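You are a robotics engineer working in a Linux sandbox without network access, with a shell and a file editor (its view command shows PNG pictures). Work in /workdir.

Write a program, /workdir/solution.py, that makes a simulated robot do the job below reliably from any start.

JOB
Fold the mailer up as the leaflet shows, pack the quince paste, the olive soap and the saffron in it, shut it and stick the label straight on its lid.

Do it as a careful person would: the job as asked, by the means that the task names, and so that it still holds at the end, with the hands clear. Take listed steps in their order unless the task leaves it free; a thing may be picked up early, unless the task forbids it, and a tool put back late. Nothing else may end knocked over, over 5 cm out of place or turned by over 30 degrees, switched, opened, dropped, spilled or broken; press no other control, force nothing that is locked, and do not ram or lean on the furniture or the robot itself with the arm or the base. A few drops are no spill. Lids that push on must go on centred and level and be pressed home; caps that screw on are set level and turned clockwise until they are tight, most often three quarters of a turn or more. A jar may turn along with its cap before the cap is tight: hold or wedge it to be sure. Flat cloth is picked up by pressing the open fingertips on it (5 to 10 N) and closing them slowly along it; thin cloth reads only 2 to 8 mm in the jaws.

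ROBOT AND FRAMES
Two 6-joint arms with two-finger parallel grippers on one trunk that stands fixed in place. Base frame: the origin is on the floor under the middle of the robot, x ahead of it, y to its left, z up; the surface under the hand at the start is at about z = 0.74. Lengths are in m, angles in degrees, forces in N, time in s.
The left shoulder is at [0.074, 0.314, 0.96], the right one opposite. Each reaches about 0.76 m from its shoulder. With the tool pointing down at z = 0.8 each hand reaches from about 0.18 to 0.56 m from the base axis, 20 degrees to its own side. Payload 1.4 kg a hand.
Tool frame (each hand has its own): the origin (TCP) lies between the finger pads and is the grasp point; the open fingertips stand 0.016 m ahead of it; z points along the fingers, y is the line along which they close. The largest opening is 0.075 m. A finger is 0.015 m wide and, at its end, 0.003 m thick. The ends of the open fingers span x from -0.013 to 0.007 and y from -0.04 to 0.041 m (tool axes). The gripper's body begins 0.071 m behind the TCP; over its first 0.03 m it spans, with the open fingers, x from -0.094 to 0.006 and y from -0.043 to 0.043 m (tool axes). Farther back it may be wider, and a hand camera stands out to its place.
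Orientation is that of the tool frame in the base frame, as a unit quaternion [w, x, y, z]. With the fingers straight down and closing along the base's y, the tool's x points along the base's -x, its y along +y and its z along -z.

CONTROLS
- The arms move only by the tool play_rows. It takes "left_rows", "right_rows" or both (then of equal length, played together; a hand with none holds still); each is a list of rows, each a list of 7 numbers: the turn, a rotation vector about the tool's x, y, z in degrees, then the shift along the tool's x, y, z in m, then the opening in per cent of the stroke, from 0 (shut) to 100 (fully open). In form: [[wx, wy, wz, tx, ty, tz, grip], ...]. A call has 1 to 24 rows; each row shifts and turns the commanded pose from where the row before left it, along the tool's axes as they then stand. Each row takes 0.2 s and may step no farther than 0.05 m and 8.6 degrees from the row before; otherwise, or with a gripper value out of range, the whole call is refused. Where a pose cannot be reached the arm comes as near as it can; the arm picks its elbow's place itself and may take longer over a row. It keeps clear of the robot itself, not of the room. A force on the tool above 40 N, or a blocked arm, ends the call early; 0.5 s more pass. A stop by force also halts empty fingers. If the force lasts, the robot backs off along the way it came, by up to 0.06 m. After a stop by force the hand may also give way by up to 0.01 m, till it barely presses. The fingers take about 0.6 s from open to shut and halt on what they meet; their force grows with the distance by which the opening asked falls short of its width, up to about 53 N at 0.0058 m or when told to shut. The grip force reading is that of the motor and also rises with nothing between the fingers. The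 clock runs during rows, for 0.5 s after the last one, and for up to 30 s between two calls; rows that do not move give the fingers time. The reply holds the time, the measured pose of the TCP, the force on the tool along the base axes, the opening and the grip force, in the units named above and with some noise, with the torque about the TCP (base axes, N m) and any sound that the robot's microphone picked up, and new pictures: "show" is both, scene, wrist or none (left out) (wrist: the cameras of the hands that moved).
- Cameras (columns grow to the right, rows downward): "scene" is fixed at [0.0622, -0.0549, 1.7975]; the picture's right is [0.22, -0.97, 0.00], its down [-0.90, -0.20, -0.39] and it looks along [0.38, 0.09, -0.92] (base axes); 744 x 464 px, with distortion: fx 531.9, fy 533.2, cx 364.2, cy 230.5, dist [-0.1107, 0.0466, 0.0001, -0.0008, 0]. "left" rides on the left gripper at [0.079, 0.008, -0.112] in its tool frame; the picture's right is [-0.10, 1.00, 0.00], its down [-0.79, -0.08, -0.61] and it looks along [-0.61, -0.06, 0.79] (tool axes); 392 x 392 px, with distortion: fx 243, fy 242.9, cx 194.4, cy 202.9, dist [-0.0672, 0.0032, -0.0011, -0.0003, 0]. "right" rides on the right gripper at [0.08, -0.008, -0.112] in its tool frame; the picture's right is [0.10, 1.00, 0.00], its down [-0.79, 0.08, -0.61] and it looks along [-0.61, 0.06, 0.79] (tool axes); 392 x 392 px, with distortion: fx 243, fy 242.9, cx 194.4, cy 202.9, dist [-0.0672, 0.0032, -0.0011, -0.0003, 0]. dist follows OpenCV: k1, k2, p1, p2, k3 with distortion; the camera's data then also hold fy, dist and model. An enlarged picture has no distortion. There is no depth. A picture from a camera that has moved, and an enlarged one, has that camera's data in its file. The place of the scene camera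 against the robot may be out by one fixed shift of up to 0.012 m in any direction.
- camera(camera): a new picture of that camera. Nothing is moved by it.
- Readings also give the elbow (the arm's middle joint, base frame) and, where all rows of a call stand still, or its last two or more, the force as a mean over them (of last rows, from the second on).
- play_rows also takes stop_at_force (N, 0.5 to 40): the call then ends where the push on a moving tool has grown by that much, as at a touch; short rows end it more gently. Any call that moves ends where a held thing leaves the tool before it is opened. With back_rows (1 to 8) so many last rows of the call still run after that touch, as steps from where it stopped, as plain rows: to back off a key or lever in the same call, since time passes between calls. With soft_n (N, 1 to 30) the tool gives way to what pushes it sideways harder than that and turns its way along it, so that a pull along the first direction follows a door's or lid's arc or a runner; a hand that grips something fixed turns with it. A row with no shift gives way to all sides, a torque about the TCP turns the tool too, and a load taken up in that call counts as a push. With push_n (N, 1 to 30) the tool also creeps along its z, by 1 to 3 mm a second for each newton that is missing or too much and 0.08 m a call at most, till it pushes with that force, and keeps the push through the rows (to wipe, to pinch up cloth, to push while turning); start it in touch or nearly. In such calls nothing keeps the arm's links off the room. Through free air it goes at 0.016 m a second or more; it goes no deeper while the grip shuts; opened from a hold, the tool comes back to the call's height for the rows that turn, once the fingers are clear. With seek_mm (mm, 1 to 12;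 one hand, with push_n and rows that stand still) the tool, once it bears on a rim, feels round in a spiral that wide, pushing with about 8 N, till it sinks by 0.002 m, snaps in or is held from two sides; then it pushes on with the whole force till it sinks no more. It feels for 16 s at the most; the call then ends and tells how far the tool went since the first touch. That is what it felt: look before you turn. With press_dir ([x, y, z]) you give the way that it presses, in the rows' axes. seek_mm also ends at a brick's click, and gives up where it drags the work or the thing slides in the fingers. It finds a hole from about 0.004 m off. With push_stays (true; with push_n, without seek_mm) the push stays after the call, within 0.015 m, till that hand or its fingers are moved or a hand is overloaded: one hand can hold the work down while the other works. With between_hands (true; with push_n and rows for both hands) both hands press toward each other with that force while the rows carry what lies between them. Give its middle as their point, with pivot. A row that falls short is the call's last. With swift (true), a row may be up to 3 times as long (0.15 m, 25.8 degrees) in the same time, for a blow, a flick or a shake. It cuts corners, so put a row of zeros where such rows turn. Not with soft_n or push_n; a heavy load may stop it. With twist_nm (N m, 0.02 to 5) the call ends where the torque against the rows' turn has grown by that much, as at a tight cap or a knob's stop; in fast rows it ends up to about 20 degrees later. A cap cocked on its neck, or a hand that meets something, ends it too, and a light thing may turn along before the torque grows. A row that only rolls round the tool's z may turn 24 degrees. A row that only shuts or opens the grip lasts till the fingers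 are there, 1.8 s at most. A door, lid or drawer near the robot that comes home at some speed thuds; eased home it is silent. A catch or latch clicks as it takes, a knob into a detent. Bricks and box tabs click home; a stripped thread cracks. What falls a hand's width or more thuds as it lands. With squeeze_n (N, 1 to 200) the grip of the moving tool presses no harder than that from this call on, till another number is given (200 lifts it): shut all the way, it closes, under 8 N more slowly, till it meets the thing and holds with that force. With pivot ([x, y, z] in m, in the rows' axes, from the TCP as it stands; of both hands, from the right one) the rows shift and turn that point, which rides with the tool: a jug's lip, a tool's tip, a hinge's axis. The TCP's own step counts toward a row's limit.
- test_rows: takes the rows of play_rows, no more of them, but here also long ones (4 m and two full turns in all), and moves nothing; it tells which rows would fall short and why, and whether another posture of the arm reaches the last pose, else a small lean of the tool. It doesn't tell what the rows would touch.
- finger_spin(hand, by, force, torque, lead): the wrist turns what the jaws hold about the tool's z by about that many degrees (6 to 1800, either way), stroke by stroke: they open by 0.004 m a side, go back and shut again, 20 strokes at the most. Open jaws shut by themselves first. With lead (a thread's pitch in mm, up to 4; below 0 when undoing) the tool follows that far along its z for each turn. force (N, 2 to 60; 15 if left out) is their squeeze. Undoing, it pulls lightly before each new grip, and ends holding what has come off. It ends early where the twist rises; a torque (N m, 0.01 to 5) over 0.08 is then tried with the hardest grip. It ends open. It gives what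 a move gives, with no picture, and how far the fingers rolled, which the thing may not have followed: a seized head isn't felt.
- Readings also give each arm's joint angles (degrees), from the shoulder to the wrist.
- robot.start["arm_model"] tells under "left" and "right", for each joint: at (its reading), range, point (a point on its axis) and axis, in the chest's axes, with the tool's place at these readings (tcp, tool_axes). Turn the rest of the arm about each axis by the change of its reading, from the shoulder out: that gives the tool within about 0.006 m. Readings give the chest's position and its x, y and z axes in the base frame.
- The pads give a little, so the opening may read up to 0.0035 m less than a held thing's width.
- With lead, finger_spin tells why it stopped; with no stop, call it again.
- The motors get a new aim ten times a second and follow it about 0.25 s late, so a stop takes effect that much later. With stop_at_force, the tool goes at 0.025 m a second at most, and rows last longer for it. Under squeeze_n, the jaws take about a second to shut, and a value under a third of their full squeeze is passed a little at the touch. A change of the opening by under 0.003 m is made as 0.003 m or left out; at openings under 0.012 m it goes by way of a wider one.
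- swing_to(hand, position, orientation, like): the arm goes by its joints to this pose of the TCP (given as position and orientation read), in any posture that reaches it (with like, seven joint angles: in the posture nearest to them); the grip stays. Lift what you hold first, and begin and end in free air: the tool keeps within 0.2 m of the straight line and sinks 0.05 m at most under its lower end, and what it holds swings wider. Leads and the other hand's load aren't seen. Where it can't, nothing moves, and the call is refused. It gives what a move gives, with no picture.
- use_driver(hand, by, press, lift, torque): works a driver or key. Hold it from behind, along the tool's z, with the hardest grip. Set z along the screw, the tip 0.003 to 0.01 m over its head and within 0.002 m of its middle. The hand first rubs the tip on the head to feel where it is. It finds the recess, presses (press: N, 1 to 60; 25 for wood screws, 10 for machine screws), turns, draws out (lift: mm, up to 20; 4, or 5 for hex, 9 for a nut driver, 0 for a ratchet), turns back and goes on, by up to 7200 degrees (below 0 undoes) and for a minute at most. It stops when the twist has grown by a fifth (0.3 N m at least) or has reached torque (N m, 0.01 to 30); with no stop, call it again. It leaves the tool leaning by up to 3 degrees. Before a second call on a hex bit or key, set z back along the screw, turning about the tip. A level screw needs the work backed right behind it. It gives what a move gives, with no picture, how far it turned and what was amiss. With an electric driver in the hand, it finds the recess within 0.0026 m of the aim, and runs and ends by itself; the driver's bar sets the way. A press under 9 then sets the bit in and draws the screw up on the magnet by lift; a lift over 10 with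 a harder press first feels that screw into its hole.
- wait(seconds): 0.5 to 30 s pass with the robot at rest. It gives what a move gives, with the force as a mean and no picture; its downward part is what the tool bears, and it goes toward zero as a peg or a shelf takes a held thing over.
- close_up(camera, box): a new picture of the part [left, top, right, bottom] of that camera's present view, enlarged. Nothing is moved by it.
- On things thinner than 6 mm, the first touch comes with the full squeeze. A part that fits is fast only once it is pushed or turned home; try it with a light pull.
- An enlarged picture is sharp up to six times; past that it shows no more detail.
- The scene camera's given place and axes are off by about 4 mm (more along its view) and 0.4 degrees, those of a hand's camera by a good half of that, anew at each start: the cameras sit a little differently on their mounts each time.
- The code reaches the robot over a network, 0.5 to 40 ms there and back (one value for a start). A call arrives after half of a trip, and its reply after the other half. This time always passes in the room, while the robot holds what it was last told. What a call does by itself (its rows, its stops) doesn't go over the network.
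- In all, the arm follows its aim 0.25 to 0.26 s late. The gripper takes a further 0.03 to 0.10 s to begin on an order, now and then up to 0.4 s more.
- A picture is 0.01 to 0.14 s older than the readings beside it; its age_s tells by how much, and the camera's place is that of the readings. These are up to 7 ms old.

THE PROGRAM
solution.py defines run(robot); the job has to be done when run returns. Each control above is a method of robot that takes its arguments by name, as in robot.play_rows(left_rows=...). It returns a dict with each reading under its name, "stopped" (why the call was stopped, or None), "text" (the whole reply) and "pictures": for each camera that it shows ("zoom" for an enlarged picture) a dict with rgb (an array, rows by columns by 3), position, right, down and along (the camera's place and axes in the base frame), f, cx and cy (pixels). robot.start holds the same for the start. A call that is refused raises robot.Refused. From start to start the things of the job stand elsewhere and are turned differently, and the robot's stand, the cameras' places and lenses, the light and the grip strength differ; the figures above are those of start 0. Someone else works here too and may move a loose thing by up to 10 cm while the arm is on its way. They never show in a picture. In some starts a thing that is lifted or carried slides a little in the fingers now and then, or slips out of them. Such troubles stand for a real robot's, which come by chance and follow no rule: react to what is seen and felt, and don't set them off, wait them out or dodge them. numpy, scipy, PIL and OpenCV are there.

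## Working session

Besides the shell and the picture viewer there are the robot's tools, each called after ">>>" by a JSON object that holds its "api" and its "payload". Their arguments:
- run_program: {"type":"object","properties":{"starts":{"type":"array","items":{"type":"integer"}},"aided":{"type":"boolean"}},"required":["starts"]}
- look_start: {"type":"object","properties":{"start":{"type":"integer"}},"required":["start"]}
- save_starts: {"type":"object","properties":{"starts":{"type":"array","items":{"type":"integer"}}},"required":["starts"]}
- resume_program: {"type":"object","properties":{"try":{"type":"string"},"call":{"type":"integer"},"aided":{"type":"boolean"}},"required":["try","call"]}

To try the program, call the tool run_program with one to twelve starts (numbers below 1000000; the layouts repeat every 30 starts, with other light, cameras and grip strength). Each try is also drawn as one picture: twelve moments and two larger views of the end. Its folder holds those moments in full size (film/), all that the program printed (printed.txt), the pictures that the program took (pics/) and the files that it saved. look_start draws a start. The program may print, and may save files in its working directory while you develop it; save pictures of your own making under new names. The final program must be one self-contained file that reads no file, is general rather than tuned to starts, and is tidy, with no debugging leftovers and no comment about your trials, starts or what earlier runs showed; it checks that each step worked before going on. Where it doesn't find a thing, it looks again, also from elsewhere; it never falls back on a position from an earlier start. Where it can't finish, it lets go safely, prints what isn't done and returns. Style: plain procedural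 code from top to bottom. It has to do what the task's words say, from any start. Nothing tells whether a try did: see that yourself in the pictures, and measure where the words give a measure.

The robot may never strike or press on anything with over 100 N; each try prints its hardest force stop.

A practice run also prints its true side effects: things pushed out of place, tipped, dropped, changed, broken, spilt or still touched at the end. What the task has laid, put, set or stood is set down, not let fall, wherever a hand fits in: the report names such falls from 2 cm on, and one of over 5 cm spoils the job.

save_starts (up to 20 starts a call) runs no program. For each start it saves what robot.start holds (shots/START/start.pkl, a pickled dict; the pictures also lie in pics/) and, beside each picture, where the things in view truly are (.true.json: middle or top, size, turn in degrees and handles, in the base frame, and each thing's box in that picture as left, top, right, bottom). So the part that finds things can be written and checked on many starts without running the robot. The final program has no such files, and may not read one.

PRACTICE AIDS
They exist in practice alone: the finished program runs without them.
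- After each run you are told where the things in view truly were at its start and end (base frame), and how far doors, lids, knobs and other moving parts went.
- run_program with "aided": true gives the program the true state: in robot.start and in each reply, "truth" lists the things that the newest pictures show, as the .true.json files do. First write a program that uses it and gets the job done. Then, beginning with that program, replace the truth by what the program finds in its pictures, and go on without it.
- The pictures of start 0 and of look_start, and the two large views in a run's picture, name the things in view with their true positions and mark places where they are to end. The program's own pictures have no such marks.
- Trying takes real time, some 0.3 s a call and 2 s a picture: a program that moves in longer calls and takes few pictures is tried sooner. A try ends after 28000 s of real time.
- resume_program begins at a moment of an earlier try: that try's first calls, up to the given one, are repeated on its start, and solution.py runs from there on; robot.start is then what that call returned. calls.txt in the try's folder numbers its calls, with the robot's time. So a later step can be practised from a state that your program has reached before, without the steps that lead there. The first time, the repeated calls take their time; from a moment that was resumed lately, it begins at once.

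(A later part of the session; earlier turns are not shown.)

```bash
cd /workdir && sed -n 1,60p dev2/hooks.py; ls runs/105_start67 runs/105_start67/film | head -50; cat /tmp/g; /tmp/g 105_start67 435 465 '' 250
```

```text
# ================= development hooks
import re as _re, sys as _sys, pickle as _pk, traceback as _tb, time as _time, functools as _ft
D = dict(mis=-1, n=0, truth={}, gauge=np.eye(4), log=[], shots=[], cheat=False, depth=0, fresh=[])
_NAMES = {"front wall": "front", "back wall": "back", "lid": "lid", "tuck flap": "tuck"}
for _s in HANDS:
    for _a, _b in (("front ear", "front ear"), ("back ear", "back ear"), ("lid wing", "wing"), ("outer wall", "outer"), ("wall top", "top"), ("inner wall", "inner")):
        _NAMES[f"{_s} {_a}"] = f"{_s} {_b}"
def _short(k): return ''.join(w[0] for w in k.split()).upper() if ' ' in k else k[:2]
def say(*a): print(*a, file=D['out'])
def true_angles(): return {_NAMES[k[7:]]: t["now"] for k, t in D["truth"].items() if "now" in t and k[7:] in _NAMES}
def true_pose(name="mailer"):
    t = D["truth"].get(name)
    if t is None: return None
    z = TABLE + CARD / 2 if name == "mailer" else t["centre"][2] - t["size"][2] / 2
    return D["gauge"] @ level(*t["centre"][:2], t["yaw"], z)
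def fmt(T): return 'None' if T is None else f"({T[0,3]*1000:.0f},{T[1,3]*1000:.0f},{yaw_of(T):.1f})"
def off(A, B):
    if A is None or B is None: return '-'
    E = np.linalg.inv(B) @ A
    return f"[{E[0,3]*1000:.1f},{E[1,3]*1000:.1f},{yaw_of(E):.1f}]"
def state():
    M = true_pose()
    return f"M{fmt(M)} t{D['truth'].get('mailer',{}).get('tilt')} mine{off(S['M'], M)} " + ' '.join(f"{_short(k)}{v:.0f}" for k, v in sorted(true_angles().items()) if abs(v) > 1.5)
_call = call
def call(name, **kw):
    r = _call(name, **kw)
    D["n"] += 1
    if name == "test_rows":
        if "fall short" in r["text"]: say(f"  ?? {D['n']} {[f.name + ':' + str(f.lineno) for f in _tb.extract_stack()[-5:-2]]} " + _re.sub(r"(, \d+)+ ", "..", r["text"])[:200])
        return r
    if "truth" in r:
        D["truth"].update({t["name"]: t for t in r["truth"]}); D["fresh"] = [t["name"] for t in r["truth"]]
    stack = [f.name for f in _tb.extract_stack() if f.filename == say.__code__.co_filename and f.name not in ('call', 'drive', 'go', 'fly', 'wrapper', 'run', 'experiment', 'steps', '<lambda>', 'traced', 'attempt')]
    line = next((f.lineno for f in _tb.extract_stack()[::-1] if f.name == stack[-1]), 0) if stack else 0
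    if "left_position" in r:
        Mi = np.linalg.inv(S["M"]); s = f"{D['n']} {r.get('time_s', 0):.0f}s {stack[-1] if stack else ''}:{line}"
        for h in HANDS:
            if h + "_rows" in kw:
                T, A = pose(h), aimed(h)
                s += f" |{h[0]} p{np.round(apply(Mi, T[:3, 3]) * 1000).astype(int).tolist()} e{np.round(Mi[:3, :3] @ (T[:3, 3] - A[:3, 3]) * 1000).astype(int).tolist()} F{np.round(Mi[:3, :3] @ r[h + '_ft_force']).astype(int).tolist()} g{r[h + '_opening'] * 1000:.0f}" + (f"/{r[h + '_grasp_force']:.0f}" if r[h + '_grasp_force'] > 2 else '')
        s = s.replace(', ', ',')
        if "truth" in r: s += ' |' + state()
        heard = [l for l in r["text"].splitlines() if "heard" in l.lower()]
        if r.get("stopped") or "out of reach" in r["text"] or heard:
            note = f"  !! {D['n']} {stack[-1] if stack else ''}:{line} {r.get('stopped') or ''} {' '.join(heard)} " + ' '.join(l for l in r['text'].splitlines() if 'out of reach' in l)[:200]
            s += '\n' + note
            if "held thing" not in note: say(note[:260])
        print(s, file=D['calls'])
        D["log"].append(dict(n=D["n"], fn=stack, line=line, q={h: joints(h) for h in HANDS}, aim={h: S[h]["aim"] for h in HANDS}, gap={h: r[h + "_opening"] for h in HANDS},
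                             F={h: r[h + "_ft_force"] for h in HANDS}, errors={h: S[h]["errors"] for h in HANDS}, M=S["M"], true=true_pose(), angles=true_angles(), mine=dict(S["angles"])))
    return r
_snapshot = snapshot
def snapshot(camera, box=None):
    pic = _snapshot(camera, box)
    stack = [f.name for f in _tb.extract_stack() if f.filename == say.__code__.co_filename and f.name not in ('wrapper', 'run', 'experiment', 'steps', '<lambda>', 'snapshot')]
    D["shots"].append(dict(n=D["n"], fn=stack, pic={k: (cv2.imencode('.png', v)[1] if k == 'rgb' else v) for k, v in pic.items() if k != 'log'}, truth=dict(D["truth"]), fresh=D["fresh"], gauge=D["gauge"],
                           M=S["M"], angles=dict(S["angles"]), q={h: joints(h) for h in HANDS}, tip={h: pose(h) for h in HANDS}, gap={h: opening(h) for h in HANDS}, held=S["held"], ask=D.get("ask"),
                           things=dict(S["things"])))
    return pic
def checkpoint():
runs/105_start67:
S0.pkl
S110.pkl
S122.pkl
S134.pkl
S178.pkl
S201.pkl
S224.pkl
S247.pkl
S265.pkl
S299.pkl
S327.pkl
S333.pkl
S335.pkl
S348.pkl
S354.pkl
S359.pkl
S36.pkl
S395.pkl
S429.pkl
S435.pkl
S463.pkl
S542.pkl
S543.pkl
S566.pkl
S573.pkl
S579.pkl
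S584.pkl
S590.pkl
S618.pkl
S697.pkl
S698.pkl
S721.pkl
S728.pkl
S734.pkl
S736.pkl
S742.pkl
S758.pkl
S837.pkl
S838.pkl
S859.pkl
S95.pkl
S98.pkl
calls.txt
calls_log.txt
film
film.png
log.pkl
log.txt
pics
#!/bin/bash
# /tmp/g run a b [sed-expr] : compact calls
awk -v a=$2 -v b=$3 '($1>=a && $1<=b)|| ($2>=a && $2<=b && $1=="!!")' /workdir/runs/$1/calls_log.txt | grep -v " pause:" | sed -E "s/ mine\S+//; s/ [0-9]+s ([a-z_]+):/ \1:/; ${4:-s/zzz//}" | cut -c1-${5:-190}
435 stand_back_wall_up:1718 |r p[162,138,113] e[0,3,0] F[-2,8,-2] g0/34 |M(420,151,-98.8) t0 ba91 fr88 LBE-37 LFE-34 li-12 RBE84 RFE80 tu14
437 roll_side:1754 |r p[241,-22,50] e[1,0,4] F[-1,3,-1] g0/34 |M(420,151,-98.8) t0 ba91 fr88 LBE-37 LFE-34 li-12 RBE84 RFE80 tu14
439 roll_side:1755 |l p[-70,-59,35] e[-5,-3,-10] F[0,0,2] g2/50 |M(419,168,-98.8) t0 ba88 fr89 LBE-37 LFE-32 li-12 RBE84 RFE80 tu14
441 roll_side:1756 |r p[199,-17,42] e[1,-2,0] F[1,-3,2] g0/34 |M(419,169,-98.8) t0 ba88 fr89 LBE-37 LFE-32 li-12 RBE84 RFE80 tu14
443 roll_side:1757 |l p[-45,-61,33] e[9,-6,-3] F[-1,0,9] g2/50 |r p[183,-5,64] e[-4,3,9] F[1,-1,-2] g0/34 |M(413,143,-96.8) t0 ba88 fr89 LBE-37 LFE-32 li-12 RBE84 RFE80 tu14
445 roll_side:1762 |l p[-45,-60,34] e[10,-5,-2] F[-2,3,6] g2/50 |r p[166,-5,77] e[-5,3,9] F[1,-2,-2] g0/34 |M(407,133,-97.8) t0 ba88 fr89 LBE-37 LFE-32 li-12 RBE84 RFE80 tu14
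447 roll_side:1762 |l p[-45,-60,34] e[10,-5,-2] F[-2,3,5] g2/50 |r p[159,-8,82] e[-1,0,2] F[0,-1,-3] g0/34 |M(407,133,-97.8) t0 ba88 fr89 LBE-37 LFE-32 li-12 RBE84 RFE80 tu14
449 roll_side:1762 |l p[-45,-60,34] e[10,-4,-2] F[-2,3,4] g2/50 |r p[146,-8,88] e[0,0,-1] F[1,1,-2] g0/34 |M(407,133,-97.8) t0 ba88 fr89 LBE-37 LFE-32 li-12 RBE84 RFE80 tu14
451 roll_side:1762 |l p[-45,-60,34] e[10,-4,-2] F[-2,2,4] g2/50 |r p[136,-6,85] e[0,-2,-4] F[3,-4,0] g30 |M(407,133,-97.8) t0 ba88 fr89 LBE-37 LFE-32 li-12 RBE84 RFE80 tu14
453 roll_side:1762 |l p[-45,-60,34] e[10,-4,-2] F[-2,4,4] g2/50 |r p[126,-6,80] e[1,-2,-2] F[2,-3,2] g65 |M(407,133,-97.8) t0 ba88 fr89 LBE-37 LFE-32 li-12 RBE84 RFE80 tu14
455 roll_side:1762 |l p[-45,-60,34] e[10,-4,-2] F[-2,3,4] g2/50 |r p[113,-5,78] e[1,-1,-1] F[2,-3,0] g75 |M(407,133,-97.8) t0 ba88 fr89 LBE-37 LFE-32 li-12 RBE84 RFE80 tu14
457 roll_side:1762 |l p[-45,-60,34] e[10,-4,-2] F[-2,3,4] g2/50 |r p[95,-6,72] e[-1,-3,-4] F[3,-3,2] g75 |M(407,133,-97.8) t0 ba87 fr89 LBE-37 LFE-32 li-12 RBE84 RFE80 tu14
459 roll_side:1762 |l p[-45,-60,34] e[10,-4,-2] F[-1,2,4] g2/50 |r p[91,-7,55] e[6,-4,-11] F[2,-1,2] g75 |M(407,133,-97.8) t0 ba87 fr89 LBE-37 LFE-32 li-12 RBE84 RFE80 tu14
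461 roll_side:1762 |l p[-45,-60,34] e[10,-4,-2] F[-1,2,4] g2/50 |r p[88,-6,54] e[6,-3,-8] F[2,-2,0] g75 |M(407,133,-97.8) t0 ba87 fr89 LBE-37 LFE-32 li-12 RBE84 RFE80 tu14
463 roll_side:1763 |r p[90,-15,16] e[11,-7,-11] F[3,-2,1] g34 |M(406,133,-97.8) t0 ba85 fr89 LBE-37 LFE-32 li-12 RBE84 RFE84 tu14
465 latch_side:1779 |l p[-46,-60,34] e[8,-4,-2] F[1,0,10] g2/50 |r p[76,-14,10] e[0,-6,-4] F[5,-3,1] g38 |M(406,133,-97.8) t0 ba85 fr89 LBE-37 LFE-32 li-12 RBE85 RFE102 tu14
```

View /workdir/runs/105_start67/film.png

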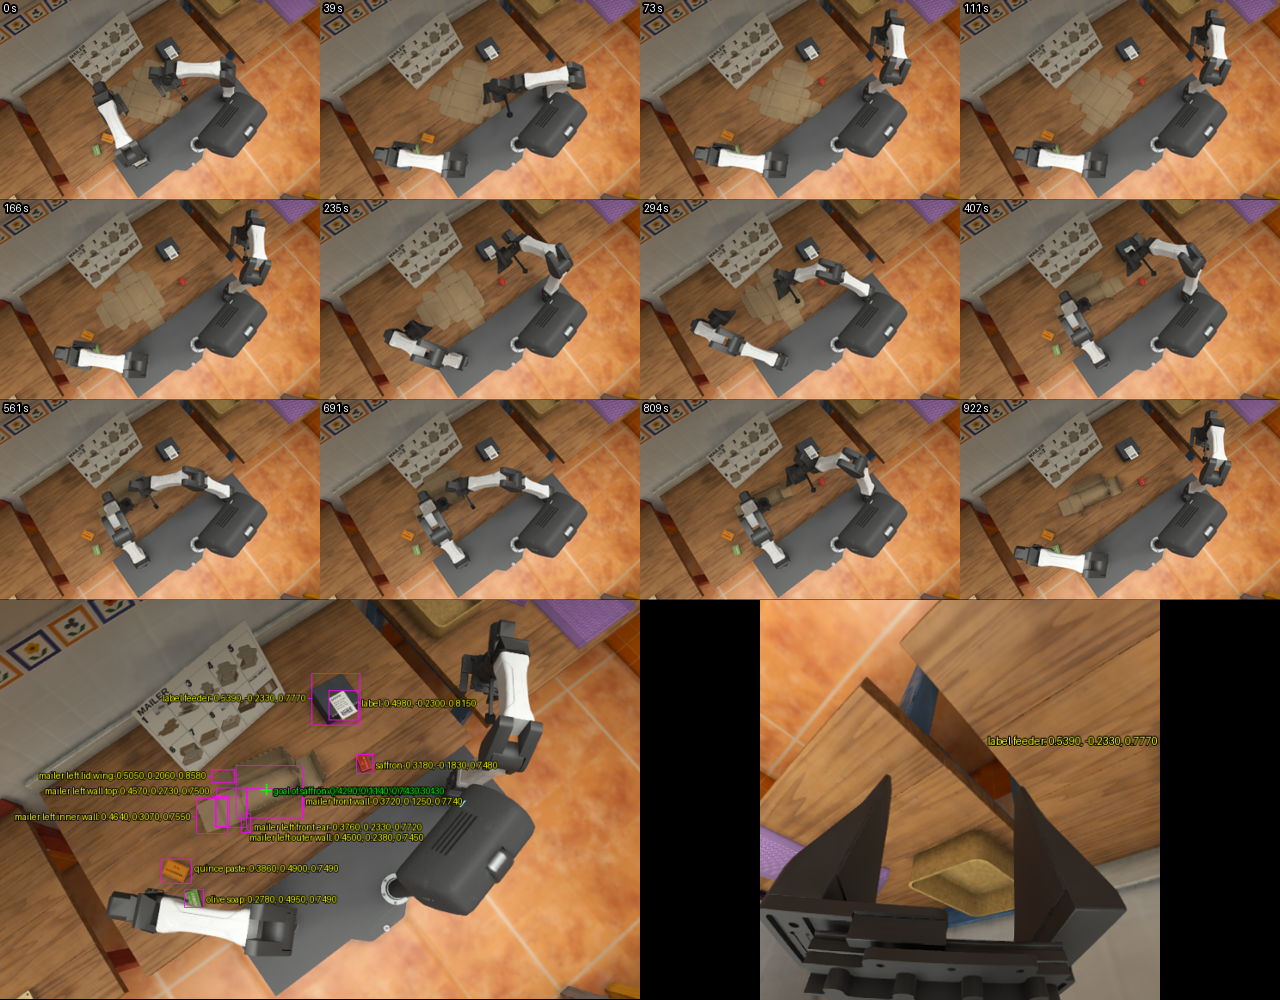

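```bash
cd /workdir && for r in runs/102_* runs/103_* runs/105_*; do echo -n "$(basename $r) "; grep -E " roll_side:" $r/calls_log.txt | grep -v "^ *!!" | awk 'NR==2' | sed -E 's/mine\S+//; s/ ba[0-9].*//' | cut -c1-150; done
```

```text
102_start30 368 396s roll_side:1697 |l p[-72,-51,45] e[-4,3,1] F[3,0,8] g2/53 |M(420,158,-98.4) t15 
102_start32 442 470s roll_side:1697 |l p[-70,-59,48] e[-1,0,4] F[4,-1,10] g2/58 |M(420,157,-97.4) t15 
102_start33 406 453s roll_side:1697 |l p[-72,-52,47] e[-3,4,3] F[2,-1,10] g2/58 |M(428,157,-97.7) t14 
102_start38 455 490s roll_side:1697 |l p[-72,-53,47] e[-2,-1,3] F[4,-3,9] g2/57 |M(415,156,-98.4) t16 
102_start41 498 548s roll_side:1697 |l p[-75,-55,47] e[-3,2,4] F[2,-2,9] g2/53 |M(420,156,-98.9) t15 
102_start45 420 449s roll_side:1697 |l p[-69,-57,49] e[-1,1,4] F[3,-2,10] g2/60 |M(424,154,-98.2) t14 
102_start46 396 433s roll_side:1697 |l p[-65,-54,47] e[3,1,2] F[4,-1,8] g2/52 |M(421,153,-98.5) t12 
102_start49 528 542s roll_side:1697 |l p[-69,-55,48] e[0,-1,3] F[3,-1,9] g2/50 |M(418,153,-98.3) t13 
102_start53 473 537s roll_side:1697 |l p[-71,-54,45] e[-1,-1,1] F[4,-2,10] g2/57 |M(412,155,-98.5) t15 
102_start55 460 490s roll_side:1697 |l p[-70,-54,49] e[-1,1,5] F[3,-1,8] g2/59 |M(418,155,-98.1) t14 
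102_start56 456 487s roll_side:1697 |l p[-71,-52,47] e[-2,4,3] F[1,1,8] g2/60 |M(420,155,-98.6) t15 
102_start58 452 489s roll_side:1697 |l p[-70,-53,49] e[-2,2,4] F[3,-1,10] g2/58 |M(419,157,-98.2) t15 
103_start61 875 676s roll_side:1715 |l p[-69,-55,48] e[1,2,4] F[4,-1,9] g2/51 |M(420,153,-98.3) t15 
103_start64 103_start65 680 599s roll_side:1715 |l p[-68,-49,46] e[-1,3,1] F[3,-1,8] g2/60 |M(417,157,-98.9) t14 
103_start66 529 489s roll_side:1715 |l p[-68,-53,46] e[0,1,2] F[3,-2,10] g2/53 |M(414,152,-99.1) t14 
103_start67 950 1025s roll_side:1715 |l p[-71,-51,47] e[-4,3,2] F[2,-2,9] g2/50 |M(420,157,-98.8) t15 
103_start69 770 649s roll_side:1715 |l p[-73,-56,47] e[-3,1,3] F[3,0,10] g2/55 |M(420,156,-98.1) t15 
103_start72 576 551s roll_side:1715 |l p[-69,-54,46] e[-1,4,1] F[3,-1,8] g2/56 |M(422,155,-99.3) t15 
103_start73 718 684s roll_side:1715 |l p[-77,-55,45] e[-4,1,2] F[4,0,10] g2/56 |M(415,155,-98.5) t15 
103_start74 816 734s roll_side:1715 |l p[-68,-57,48] e[0,2,4] F[5,-3,9] g2/55 |M(423,154,-97.7) t14 
103_start77 791 697s roll_side:1715 |l p[-70,-53,50] e[0,1,6] F[3,-2,10] g2/57 |M(416,152,-98.0) t15 
103_start78 555 564s roll_side:1715 |l p[-67,-59,47] e[2,1,3] F[4,-3,9] g2/57 |M(423,154,-97.6) t13 
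103_start79 980 782s roll_side:1715 |l p[-66,-56,47] e[1,2,2] F[4,-2,8] g2/50 |M(423,153,-99.5) t13 
105_start15 529 517s roll_side:1755 |l p[-67,-60,48] e[-1,1,3] F[5,-2,10] g2/60 |M(423,154,-98.9) t15 
105_start28 423 446s roll_side:1755 |l p[-69,-54,48] e[0,2,3] F[2,-1,10] g2/58 |M(417,155,-98.7) t15 
105_start64 388 427s roll_side:1755 |l p[-71,-53,49] e[1,0,5] F[4,-2,7] g2/50 |M(413,152,-98.1) t13 
105_start65 427 449s roll_side:1755 |l p[-72,-49,47] e[-2,4,3] F[1,1,9] g2/60 |M(421,156,-97.9) t14 
105_start67 439 481s roll_side:1755 |l p[-70,-59,35] e[-5,-3,-10] F[0,0,2] g2/50 |M(419,168,-98.8) t0 
105_start69 455 483s roll_side:1755 |l p[-66,-55,48] e[0,0,3] F[4,-1,8] g2/55 |M(418,155,-98.1) t14 
105_start72 471 501s roll_side:1755 |l p[-69,-55,46] e[-3,4,1] F[3,-1,9] g2/56 |M(424,155,-99.3) t14 
105_start74 499 529s roll_side:1755 |l p[-69,-56,48] e[-1,2,3] F[2,-2,11] g2/55 |M(422,155,-98.7) t15 
105_start78 473 509s roll_side:1755 |l p[-68,-58,49] e[0,2,4] F[3,-1,9] g2/56 |M(424,154,-98.6) t14 
105_start79 519 522s roll_side:1755 |l p[-68,-57,47] e[0,1,2] F[3,-2,9] g2/50 |M(422,153,-98.5) t14 
105_start95 479 501s roll_side:1755 |l p[-67,-55,47] e[-1,3,2] F[4,-1,9] g2/60 |M(424,155,-98.7) t14 
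105_start96 361 418s roll_side:1755 |l p[-68,-55,46] e[2,1,2] F[4,-1,9] g2/53 |M(419,151,-98.1) t14 
```

```bash
cd /workdir && /tmp/g 105_start67 327 360 's/ LBE.*//' 250; /tmp/g 105_start67 586 620 '' 250
```

```text
329 pinch:1624 |l p[-43,-62,95] e[2,-1,-1] F[-3,1,0] g34 |M(394,85,-6.8) t0 ba90 fr89
331 pinch:1625 |l p[-45,-53,36] e[0,1,0] F[0,0,2] g34 |M(394,85,-6.8) t0 ba90 fr89
333 pinch:1626 |l p[-45,-53,35] e[0,1,-1] F[-1,0,1] g2/50 |M(394,84,-6.8) t0 ba90 fr89
335 carry:1644 |l p[-38,114,34] e[0,0,-2] F[1,0,8] g2/50 |M(421,149,-97.8) t0 ba90 fr88
337 let_go:1651 |l p[-44,-53,39] e[1,2,3] F[-1,2,-2] g2/51 |M(423,149,-97.8) t2 ba90 fr86
339 let_go:1652 |l p[-43,-52,40] e[2,3,4] F[0,0,-2] g19 |M(423,149,-97.8) t0 ba88 fr85
341 let_go:1653 |l p[-64,-60,95] e[1,-3,2] F[0,1,-2] g19 |M(423,149,-97.8) t0 ba88 fr85
343 stand_by:543 |l p[-219,-133,170] e[1,-2,0] F[6,-2,-1] g0/36 |r p[242,-40,169] e[0,-2,-1] F[2,-2,0] g0/34 |M(423,149,-97.8) t0 ba88 fr85
350 pinch:1624 |l p[-55,-64,98] e[0,1,2] F[-1,3,0] g34 |M(423,149,-97.8) t0 ba88 fr85
352 pinch:1625 |l p[-53,-59,35] e[2,-1,-1] F[-1,1,2] g34 |M(423,149,-97.8) t0 ba88 fr85
354 pinch:1626 |l p[-53,-59,35] e[2,-1,-1] F[0,0,2] g2/50 |M(422,149,-97.8) t0 ba88 fr84
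356 carry:1644 |l p[-56,-58,35] e[0,-2,-1] F[0,-2,10] g2/50 |M(420,152,-98.8) t0 ba88 fr88
586 stand_back_wall_up:1716 |r p[161,125,120] e[-1,0,-1] F[4,-7,1] g0/39 |M(421,152,-98.8) t0 ba85 fr88 LBE-36 LFE-32 li-12 RBE72 RFE80 tu14
588 stand_back_wall_up:1717 |r p[128,79,121] e[1,1,0] F[-1,4,-1] g0/39 |M(421,152,-98.8) t0 ba90 fr88 LBE-36 LFE-32 li-12 RBE72 RFE80 tu14
590 stand_back_wall_up:1718 |r p[163,129,120] e[1,3,-1] F[-1,1,0] g0/39 |M(421,152,-98.8) t0 ba90 fr88 LBE-36 LFE-32 li-12 RBE72 RFE80 tu14
592 roll_side:1754 |r p[241,-21,48] e[1,1,2] F[-1,4,-3] g0/39 |M(421,152,-98.8) t0 ba90 fr88 LBE-36 LFE-32 li-12 RBE72 RFE80 tu14
594 roll_side:1755 |l p[-70,-52,46] e[-3,3,1] F[3,-1,9] g2/50 |M(424,160,-98.8) t14 ba90 fr88 LBE-36 LFE-39 LO11 LT2 li-12 RBE72 RFE80 tu14
596 roll_side:1756 |r p[199,-15,41] e[1,0,-1] F[2,-4,2] g0/38 |M(424,160,-98.8) t14 ba90 fr88 LBE-36 LFE-39 LO11 LT2 li-12 RBE72 RFE80 tu14
598 roll_side:1757 |l p[-60,-50,33] e[-4,4,-3] F[-4,2,11] g2/50 |r p[187,-7,59] e[0,1,4] F[3,-3,-1] g0/38 |M(426,159,-97.8) t0 ba85 fr88 LBE-36 LFE-34 li-12 RBE74 RFE80 RI9 RO26 RT10 tu14
600 roll_side:1762 |l p[-56,-54,33] e[0,0,-3] F[0,-1,9] g2/50 |r p[179,-8,66] e[0,2,4] F[4,-2,1] g0/38 |M(426,159,-97.8) t0 ba84 fr88 LBE-36 LFE-34 li-12 RBE74 RFE80 RI11 RO30 RT12 tu14
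602 roll_side:1762 |l p[-56,-54,33] e[0,0,-3] F[0,-2,10] g2/50 |r p[167,-7,72] e[0,1,1] F[2,-1,-3] g0/39 |M(426,159,-97.8) t0 ba84 fr88 LBE-36 LFE-34 li-12 RBE76 RFE82 RI10 RO38 RT11 tu14
604 roll_side:1762 |l p[-56,-55,33] e[0,0,-3] F[-1,-3,9] g2/50 |r p[155,-7,83] e[-1,1,0] F[2,0,-2] g0/39 |M(426,159,-97.8) t0 ba84 fr88 LBE-36 LFE-34 li-12 RBE79 RFE84 RI8 RO48 RT9 tu14
606 roll_side:1762 |l p[-56,-55,33] e[0,-1,-3] F[1,-2,11] g2/50 |r p[141,-8,93] e[-1,0,1] F[2,0,-1] g0/39 |M(426,159,-97.8) t0 ba84 fr88 LBE-36 LFE-34 li-12 RBE82 RFE86 RI7 RO57 RT8 tu14
608 roll_side:1762 |l p[-56,-55,33] e[0,-1,-3] F[0,-3,10] g2/50 |r p[131,-7,84] e[-1,-3,-2] F[2,-1,2] g44 |M(426,159,-97.8) t0 ba84 fr88 LBE-36 LFE-34 li-12 RBE85 RFE88 RI6 RO72 RT7 tu14
610 roll_side:1762 |l p[-56,-55,33] e[0,-1,-3] F[-1,-2,9] g2/50 |r p[121,-6,77] e[0,-3,-3] F[3,-2,1] g70 |M(426,159,-97.8) t0 ba84 fr88 LBE-36 LFE-34 li-12 RBE88 RFE89 RI6 RO83 RT6 tu14
612 roll_side:1762 |l p[-56,-55,33] e[0,-1,-3] F[-1,-3,10] g2/50 |r p[106,-2,79] e[0,1,-1] F[5,-4,1] g75 |M(426,159,-97.8) t0 ba84 fr88 LBE-36 LFE-34 li-12 RBE90 RFE90 RI8 RO90 RT9 tu14
614 roll_side:1762 |l p[-56,-54,33] e[0,0,-3] F[0,-3,9] g2/50 |r p[94,-3,73] e[1,0,0] F[1,-1,2] g75 |M(426,159,-97.8) t0 ba84 fr88 LBE-36 LFE-34 li-12 RBE90 RFE90 RI13 RO90 RT22 tu14
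616 roll_side:1762 |l p[-56,-54,33] e[0,0,-3] F[0,-2,10] g2/50 |r p[81,-4,61] e[-1,0,-1] F[3,-2,5] g75 |M(426,159,-97.8) t0 ba84 fr88 LBE-36 LFE-34 li-12 RBE90 RFE90 RI13 RO90 RT46 tu14
618 roll_side:1763 |r p[74,-9,26] e[-4,-1,-1] F[-1,0,3] g34 |M(426,159,-97.8) t0 ba82 fr88 LBE-36 LFE-34 li-12 RBE90 RFE90 RI79 RO90 RT71 tu14
620 latch_side:1779 |l p[-56,-54,33] e[-1,0,-3] F[0,1,12] g2/49 |r p[71,-8,13] e[-5,0,-1] F[2,-1,2] g38 |M(426,159,-97.8) t0 ba82 fr88 LBE-36 LFE-34 li-12 RBE90 RFE90 RI83 RO90 RT70 tu14
```

```bash
cd /workdir && for s in 95 65; do sed -n '/== 11/,$p' runs/105_start$s/log.txt | sed -E 's/ ba[0-9].*tu[0-9]+//' | cut -c1-200; done; sed -n '60,200p' dev2/hooks.py
```

```text
== 11 shut_lid @994 987s real 1457s cpu 105s
.carry((410,100,-90.0)) @994-996 994s M(409,102,-89.7) t0 mine[1.2,-3.0,-0.3]
.see @999 rs [1.2,-3.0,-0.3]->[-0.1,-1.5,0.0] m0.01 
.bend_tuck() @999-1007 1010s M(409,102,-89.7) t0 mine[-0.1,-1.5,0.0]
.take_over_tuck() @1013-1025 1026s M(410,101,-88.7) t0 mine[-1.1,-2.5,-1.0]
.lower_lid() @1025-1033 1038s M(410,101,-85.7) t0 mine[-1.2,-2.4,-4.0]
.press_lid() @1033-1037 1044s M(410,101,-85.7) t0 mine[-1.2,-2.4,-4.0]
.see @1044 lrs [-1.2,-2.4,-4.0]->[-0.6,-2.2,-0.3] m0.01 *li90/91
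== 12 stick_label @1044 1050s real 1573s cpu 112s
..find(label) @1047-1049 1058s (617,-223,-124.2) off[-1.3,-1.9,0.5]
.take_label() @1047-1062 1076s M(410,101,-85.7) t0 mine[-0.6,-2.2,-0.3] label[48.2,-13.4,-0.0] z[0.81, 0.867] t39
.lay_label(-15) @1062-1083 1100s M(409,100,-86.7) t0 mine[-1.5,-1.2,0.7] label[5.2,3.7,0.0] z[0.804, 0.808] t3
.press_label() @1083-1103 1128s M(409,100,-86.7) t0 mine[-1.5,-1.2,0.7] label[5.2,3.7,0.0] z[0.804, 0.808] t3
== end @1104 1128s real 1666s cpu 114s M(409,100,-86.7) t0 mine[-1.5,-1.2,0.7]
== 11 shut_lid @948 932s real 1410s cpu 102s
.carry((410,100,-90.0)) @948-950 939s M(409,101,-89.9) t0 mine[1.0,-1.9,-0.1]
.see @953 rs [1.0,-1.9,-0.1]->[0.6,-1.2,-0.2] m0.03 tu13/7
.bend_tuck() @953-961 955s M(409,101,-89.9) t0 mine[0.6,-1.2,-0.2]
.take_over_tuck() @967-979 972s M(408,98,-90.9) t0 mine[-2.4,-0.3,0.8]
.lower_lid() @979-987 983s M(407,98,-87.9) t0 mine[-2.4,0.9,-2.2]
.press_lid() @987-991 989s M(407,98,-87.9) t0 mine[-2.4,0.9,-2.2]
.see @998 lrs [-2.4,0.9,-2.2]->[0.1,-0.8,-0.6] m0.02 *li89/91
== 12 stick_label @998 995s real 1526s cpu 110s
..find(label) @1001-1003 1003s (617,-192,-124.7) off[-0.0,-1.2,0.2]
.take_label() @1001-1016 TROUBLE the label stays on its feeder M(407,98,-87.9) t0 mine[0.1,-0.8,-0.6]
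FAIL the label stays on its feeder ['stick_label:2068', 'take_label:2027'] @1016
PRINT Trouble: the label stays on its feeder.
.withdraw() @1017-1033 1036s M(407,98,-87.9) t0 mine[0.1,-0.8,-0.6]
.see @1040 lrs [0.1,-0.8,-0.6]->[1.0,-1.9,0.2] m0.02 *li88/91 *tu95/88 *LW78/99 *RW89/95
..find(label) @1043-1045 1050s (617,-192,-124.7) off[-0.2,-1.0,0.2]
.take_label() @1043-1058 1068s M(407,98,-87.9) t0 mine[1.0,-1.9,0.2] label[46.8,-7.6,1.0] z[0.807, 0.856] t31
.lay_label(-15) @1058-1079 1092s M(406,97,-87.9) t0 mine[-0.0,-0.8,0.2] label[11.3,9.6,-0.0] z[0.804, 0.808] t3
.press_label() @1079-1099 1121s M(406,97,-87.9) t0 mine[-0.0,-0.8,0.2] label[11.3,9.6,-0.0] z[0.804, 0.808] t3
== end @1100 1121s real 1652s cpu 117s M(406,97,-87.9) t0 mine[-0.0,-0.8,0.2]
def checkpoint():
    _pk.dump(({k: v for k, v in S.items() if k != "robot" and k not in HANDS}, {h: {**S[h], "sightings": S[h]["sightings"] if not S["angles"] else []} for h in HANDS},
              {k: D[k] for k in ("n", "truth", "gauge")}), open(f"S{D['n']}.pkl", "wb"))
def _wrap(name, save):
    f = globals()[name]
    @_ft.wraps(f)
    def wrapper(*a, **kw):
        if save and not __import__('os').path.exists(f"S{D['n']}.pkl"): checkpoint()
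        n0, t0 = D["n"], S["reply"].get("time_s", 0)
        args = ','.join(fmt(x) if isinstance(x, np.ndarray) and x.shape == (4, 4) else str(x) for x in a if not callable(x))
        D["depth"] += 1
        try:
            r = f(*a, **kw)
        except Trouble as e:
            say(f"{'.' * D['depth']}{name}({args}) @{n0}-{D['n']} TROUBLE {e} {state()}"); raise
        finally:
            D["depth"] -= 1
        extra = state()
        if name == "find": extra = f"{fmt(r)} off{off(r, true_pose(a[0]))}" + ('' if S["things"][a[0]][1] == SIZES[a[0]] else ' STANDS')
        if name in ("pick", "shove", "stow"):
            t = D["truth"].get(a[0]); extra = f"{bool(r)} " + (f"{fmt(true_pose(a[0]))} in box{off(true_pose(a[0]), true_pose())} z{t['centre'][2]} t{t['tilt']}" if t else '')
        if name in ("take_label", "lay_label", "press_label"):
            t = D["truth"].get("label"); extra += f" label{off(true_pose('label'), true_pose())} z{t['foot_top_z']} t{t['tilt']}" if t else ''
        if name == "sight": extra = f"{len(S[a[0]]['sightings'])} views miss{np.round(calibrate(a[0]), 1)} err{np.round(S[a[0]]['errors'][:6], 1)} {np.round(S[a[0]]['errors'][6:9] * 1000)}"; args = a[0]
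        say(f"{'.' * (D['depth'] + 1)}{name}({args}) @{n0}-{D['n']} {S['reply'].get('time_s', 0):.0f}s {extra}")
        return r
    globals()[name] = wrapper
_find_blank = find_blank
def find_blank():
    r = _find_blank()
    if "mailer" in D["truth"] and not D.get("gauged"):
        D["gauge"] = np.eye(4); D["gauge"] = S["M"] @ np.linalg.inv(true_pose()); D["gauged"] = True
    return r
_see = see
def see(creases={}, **kw):
    D["ask"] = dict(creases)
    n0 = len(D["shots"]); M0 = S["M"]
    if S["held"]: follow(); M0 = S["M"]
    held = S["held"]
    try: _see(creases)
    finally:
        ta = true_angles()
        say('.' * (D['depth'] + 1) + f"see @{D['n']} {''.join(s['pic']['camera'][0] for s in D['shots'][n0:])} {off(M0, true_pose())}->{off(S['M'], true_pose())} m{D['mis']:.2f} " + ' '.join(f"{'*' * (k in creases)}{_short(k)}{v:.0f}/{ta.get(k, np.nan):.0f}" for k, v in S["angles"].items() if k in creases or abs(v - ta.get(k, v)) > 6))
    if D["cheat"]:
        S["M"] = true_pose(); S["M"] = level(*S["M"][:2, 3], yaw_of(S["M"])); S["held"] = held
        S["angles"].update({k: ta.get(k, v) for k, v in S["angles"].items()})
_mismatch = mismatch
def mismatch(*a):
    D["mis"] = _mismatch(*a); return D["mis"]
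for _n in ("sight find shove pick drag break_crease raise_back crease_back push_front_wall pinch carry hand_over push_ear stand_back_wall_up roll_side latch_side "
           "withdraw stow pack push_wing bend_tuck take_over_tuck lower_lid press_lid take_label lay_label press_label").split():
    if _n in globals(): _wrap(_n, _n not in ("find", "sight", "pick"))
def steps(a=0, b=99, cheat=None):
    if cheat is not None: D["cheat"] = cheat
    for k, (step, name) in list(enumerate(STEPS))[a:b]:
        checkpoint(); say(f"== {k} {step.__name__} @{D['n']} {S['reply'].get('time_s', 0):.0f}s real {_time.time() - D['t0']:.0f}s cpu {_time.process_time():.0f}s")
        def traced():
            try: step()
            except Trouble as e:
                say("FAIL", e, [f"{f.name}:{f.lineno}" for f in _tb.extract_tb(e.__traceback__) if f.name not in ('wrapper', 'traced', 'require')], f"@{D['n']}"); checkpoint()
                scene_of(apply(S["M"], corners([0.4, 0.4, 0.2])), 0); raise
        if not attempt(traced, D.get("tries", 3)): raise Trouble("gave up")
def run(robot):
    D.update(out=open("log.txt", "w", buffering=1), calls=open("calls_log.txt", "w", buffering=1), t0=_time.time(), n=0, log=[], shots=[], truth={}, gauge=np.eye(4), gauged=False)
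    np.set_printoptions(precision=1, suppress=True)
    if not RESUME: begin(robot)
    else:
        S["robot"] = robot
        cands = [_pk.load(open(f"/workdir/runs/{a}/S{b}.pkl", "rb")) for a, b in zip(RESUME[::2], RESUME[1::2])]
        s, arms, d = min(cands, key=lambda c: np.abs(np.array(c[0]["reply"]["chest position"]) - robot.start.get("chest position", 0)).sum() * 1000 + sum(np.abs(np.array(c[0]["reply"][h + "_joint angles"]) - robot.start.get(h + "_joint angles", 0)).sum() for h in HANDS) + abs(c[0]["reply"]["time_s"] - robot.start.get("time_s", 0)))
        S.update({'clicks': 0, 'latched': [], **s}); S.update(arms); D.update(d, gauged=True)
    try:
        experiment()
    except Trouble as e:
        say("TROUBLE", e, [f"{f.name}:{f.lineno}" for f in _tb.extract_tb(e.__traceback__) if f.name not in ('wrapper', 'run', 'experiment', 'steps', 'require')])
        try:
            scene_of(apply(S["M"], corners([0.4, 0.4, 0.2])), 0); [snapshot(h) for h in HANDS]
        except Exception: pass
    except Exception:
        say(_tb.format_exc()[-900:])
    finally:
        checkpoint(); say(f"== end @{D['n']} {S['reply'].get('time_s', 0):.0f}s real {_time.time() - D['t0']:.0f}s cpu {_time.process_time():.0f}s", state())
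        _pk.dump(D["log"], open("log.pkl", "wb")); _pk.dump(D["shots"], open("shots.pkl", "wb"))
_drive = drive
def drive(paths, hold=0, **options):
    n = D.get("fine")
    if not n: return _drive(paths, hold, **options)
    total = max(map(len, paths.values()))
    for k in range(0, total, n):
        _drive({h: p[min(k, len(p) - 1):k + n] for h, p in paths.items()}, hold if k + n >= total else 0, **options)
_print = print
def print(*a, file=None):
    _print(*a, file=file) if file else _print('PRINT', str(a[0])[:150], file=D['out'])
def probe_limits(hand):
    q0 = np.array([-20.0 * SIGN[hand], 20, 90, 40, 80, 0]); out = []
    def ok(q):
        qs = [*np.linspace(read_joints(hand), q0, 8)[1:], *np.linspace(q0, q, 17)[1:]]
        poses = [S[hand]["command"], *(chain(hand, q)[0] for q in qs)]
        moves = [np.linalg.inv(a) @ b for a, b in zip(poses, poses[1:])]
        t = call("test_rows", **{hand + "_rows": [[float(v) for v in (*rotvec(m[:3, :3]), *m[:3, 3], 100)] for m in moves]})["text"]
        return "fall short" not in t
    o = D['out']; D['out'] = open('/dev/null', 'w')
    for j, lim in ((3, 88), (5, 118), (5, -118), (4, 2), (2, 2)):
        a, b = q0[j], lim + 8 * np.sign(lim - q0[j])
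        for _ in range(7):
            q = q0.copy(); q[j] = (a + b) / 2
            a, b = (q[j], b) if ok(q) else (a, q[j])
        out.append((j, round(a, 1)))
    D['out'] = o; say('limits', hand, out, S[hand]["errors"][:6])
```

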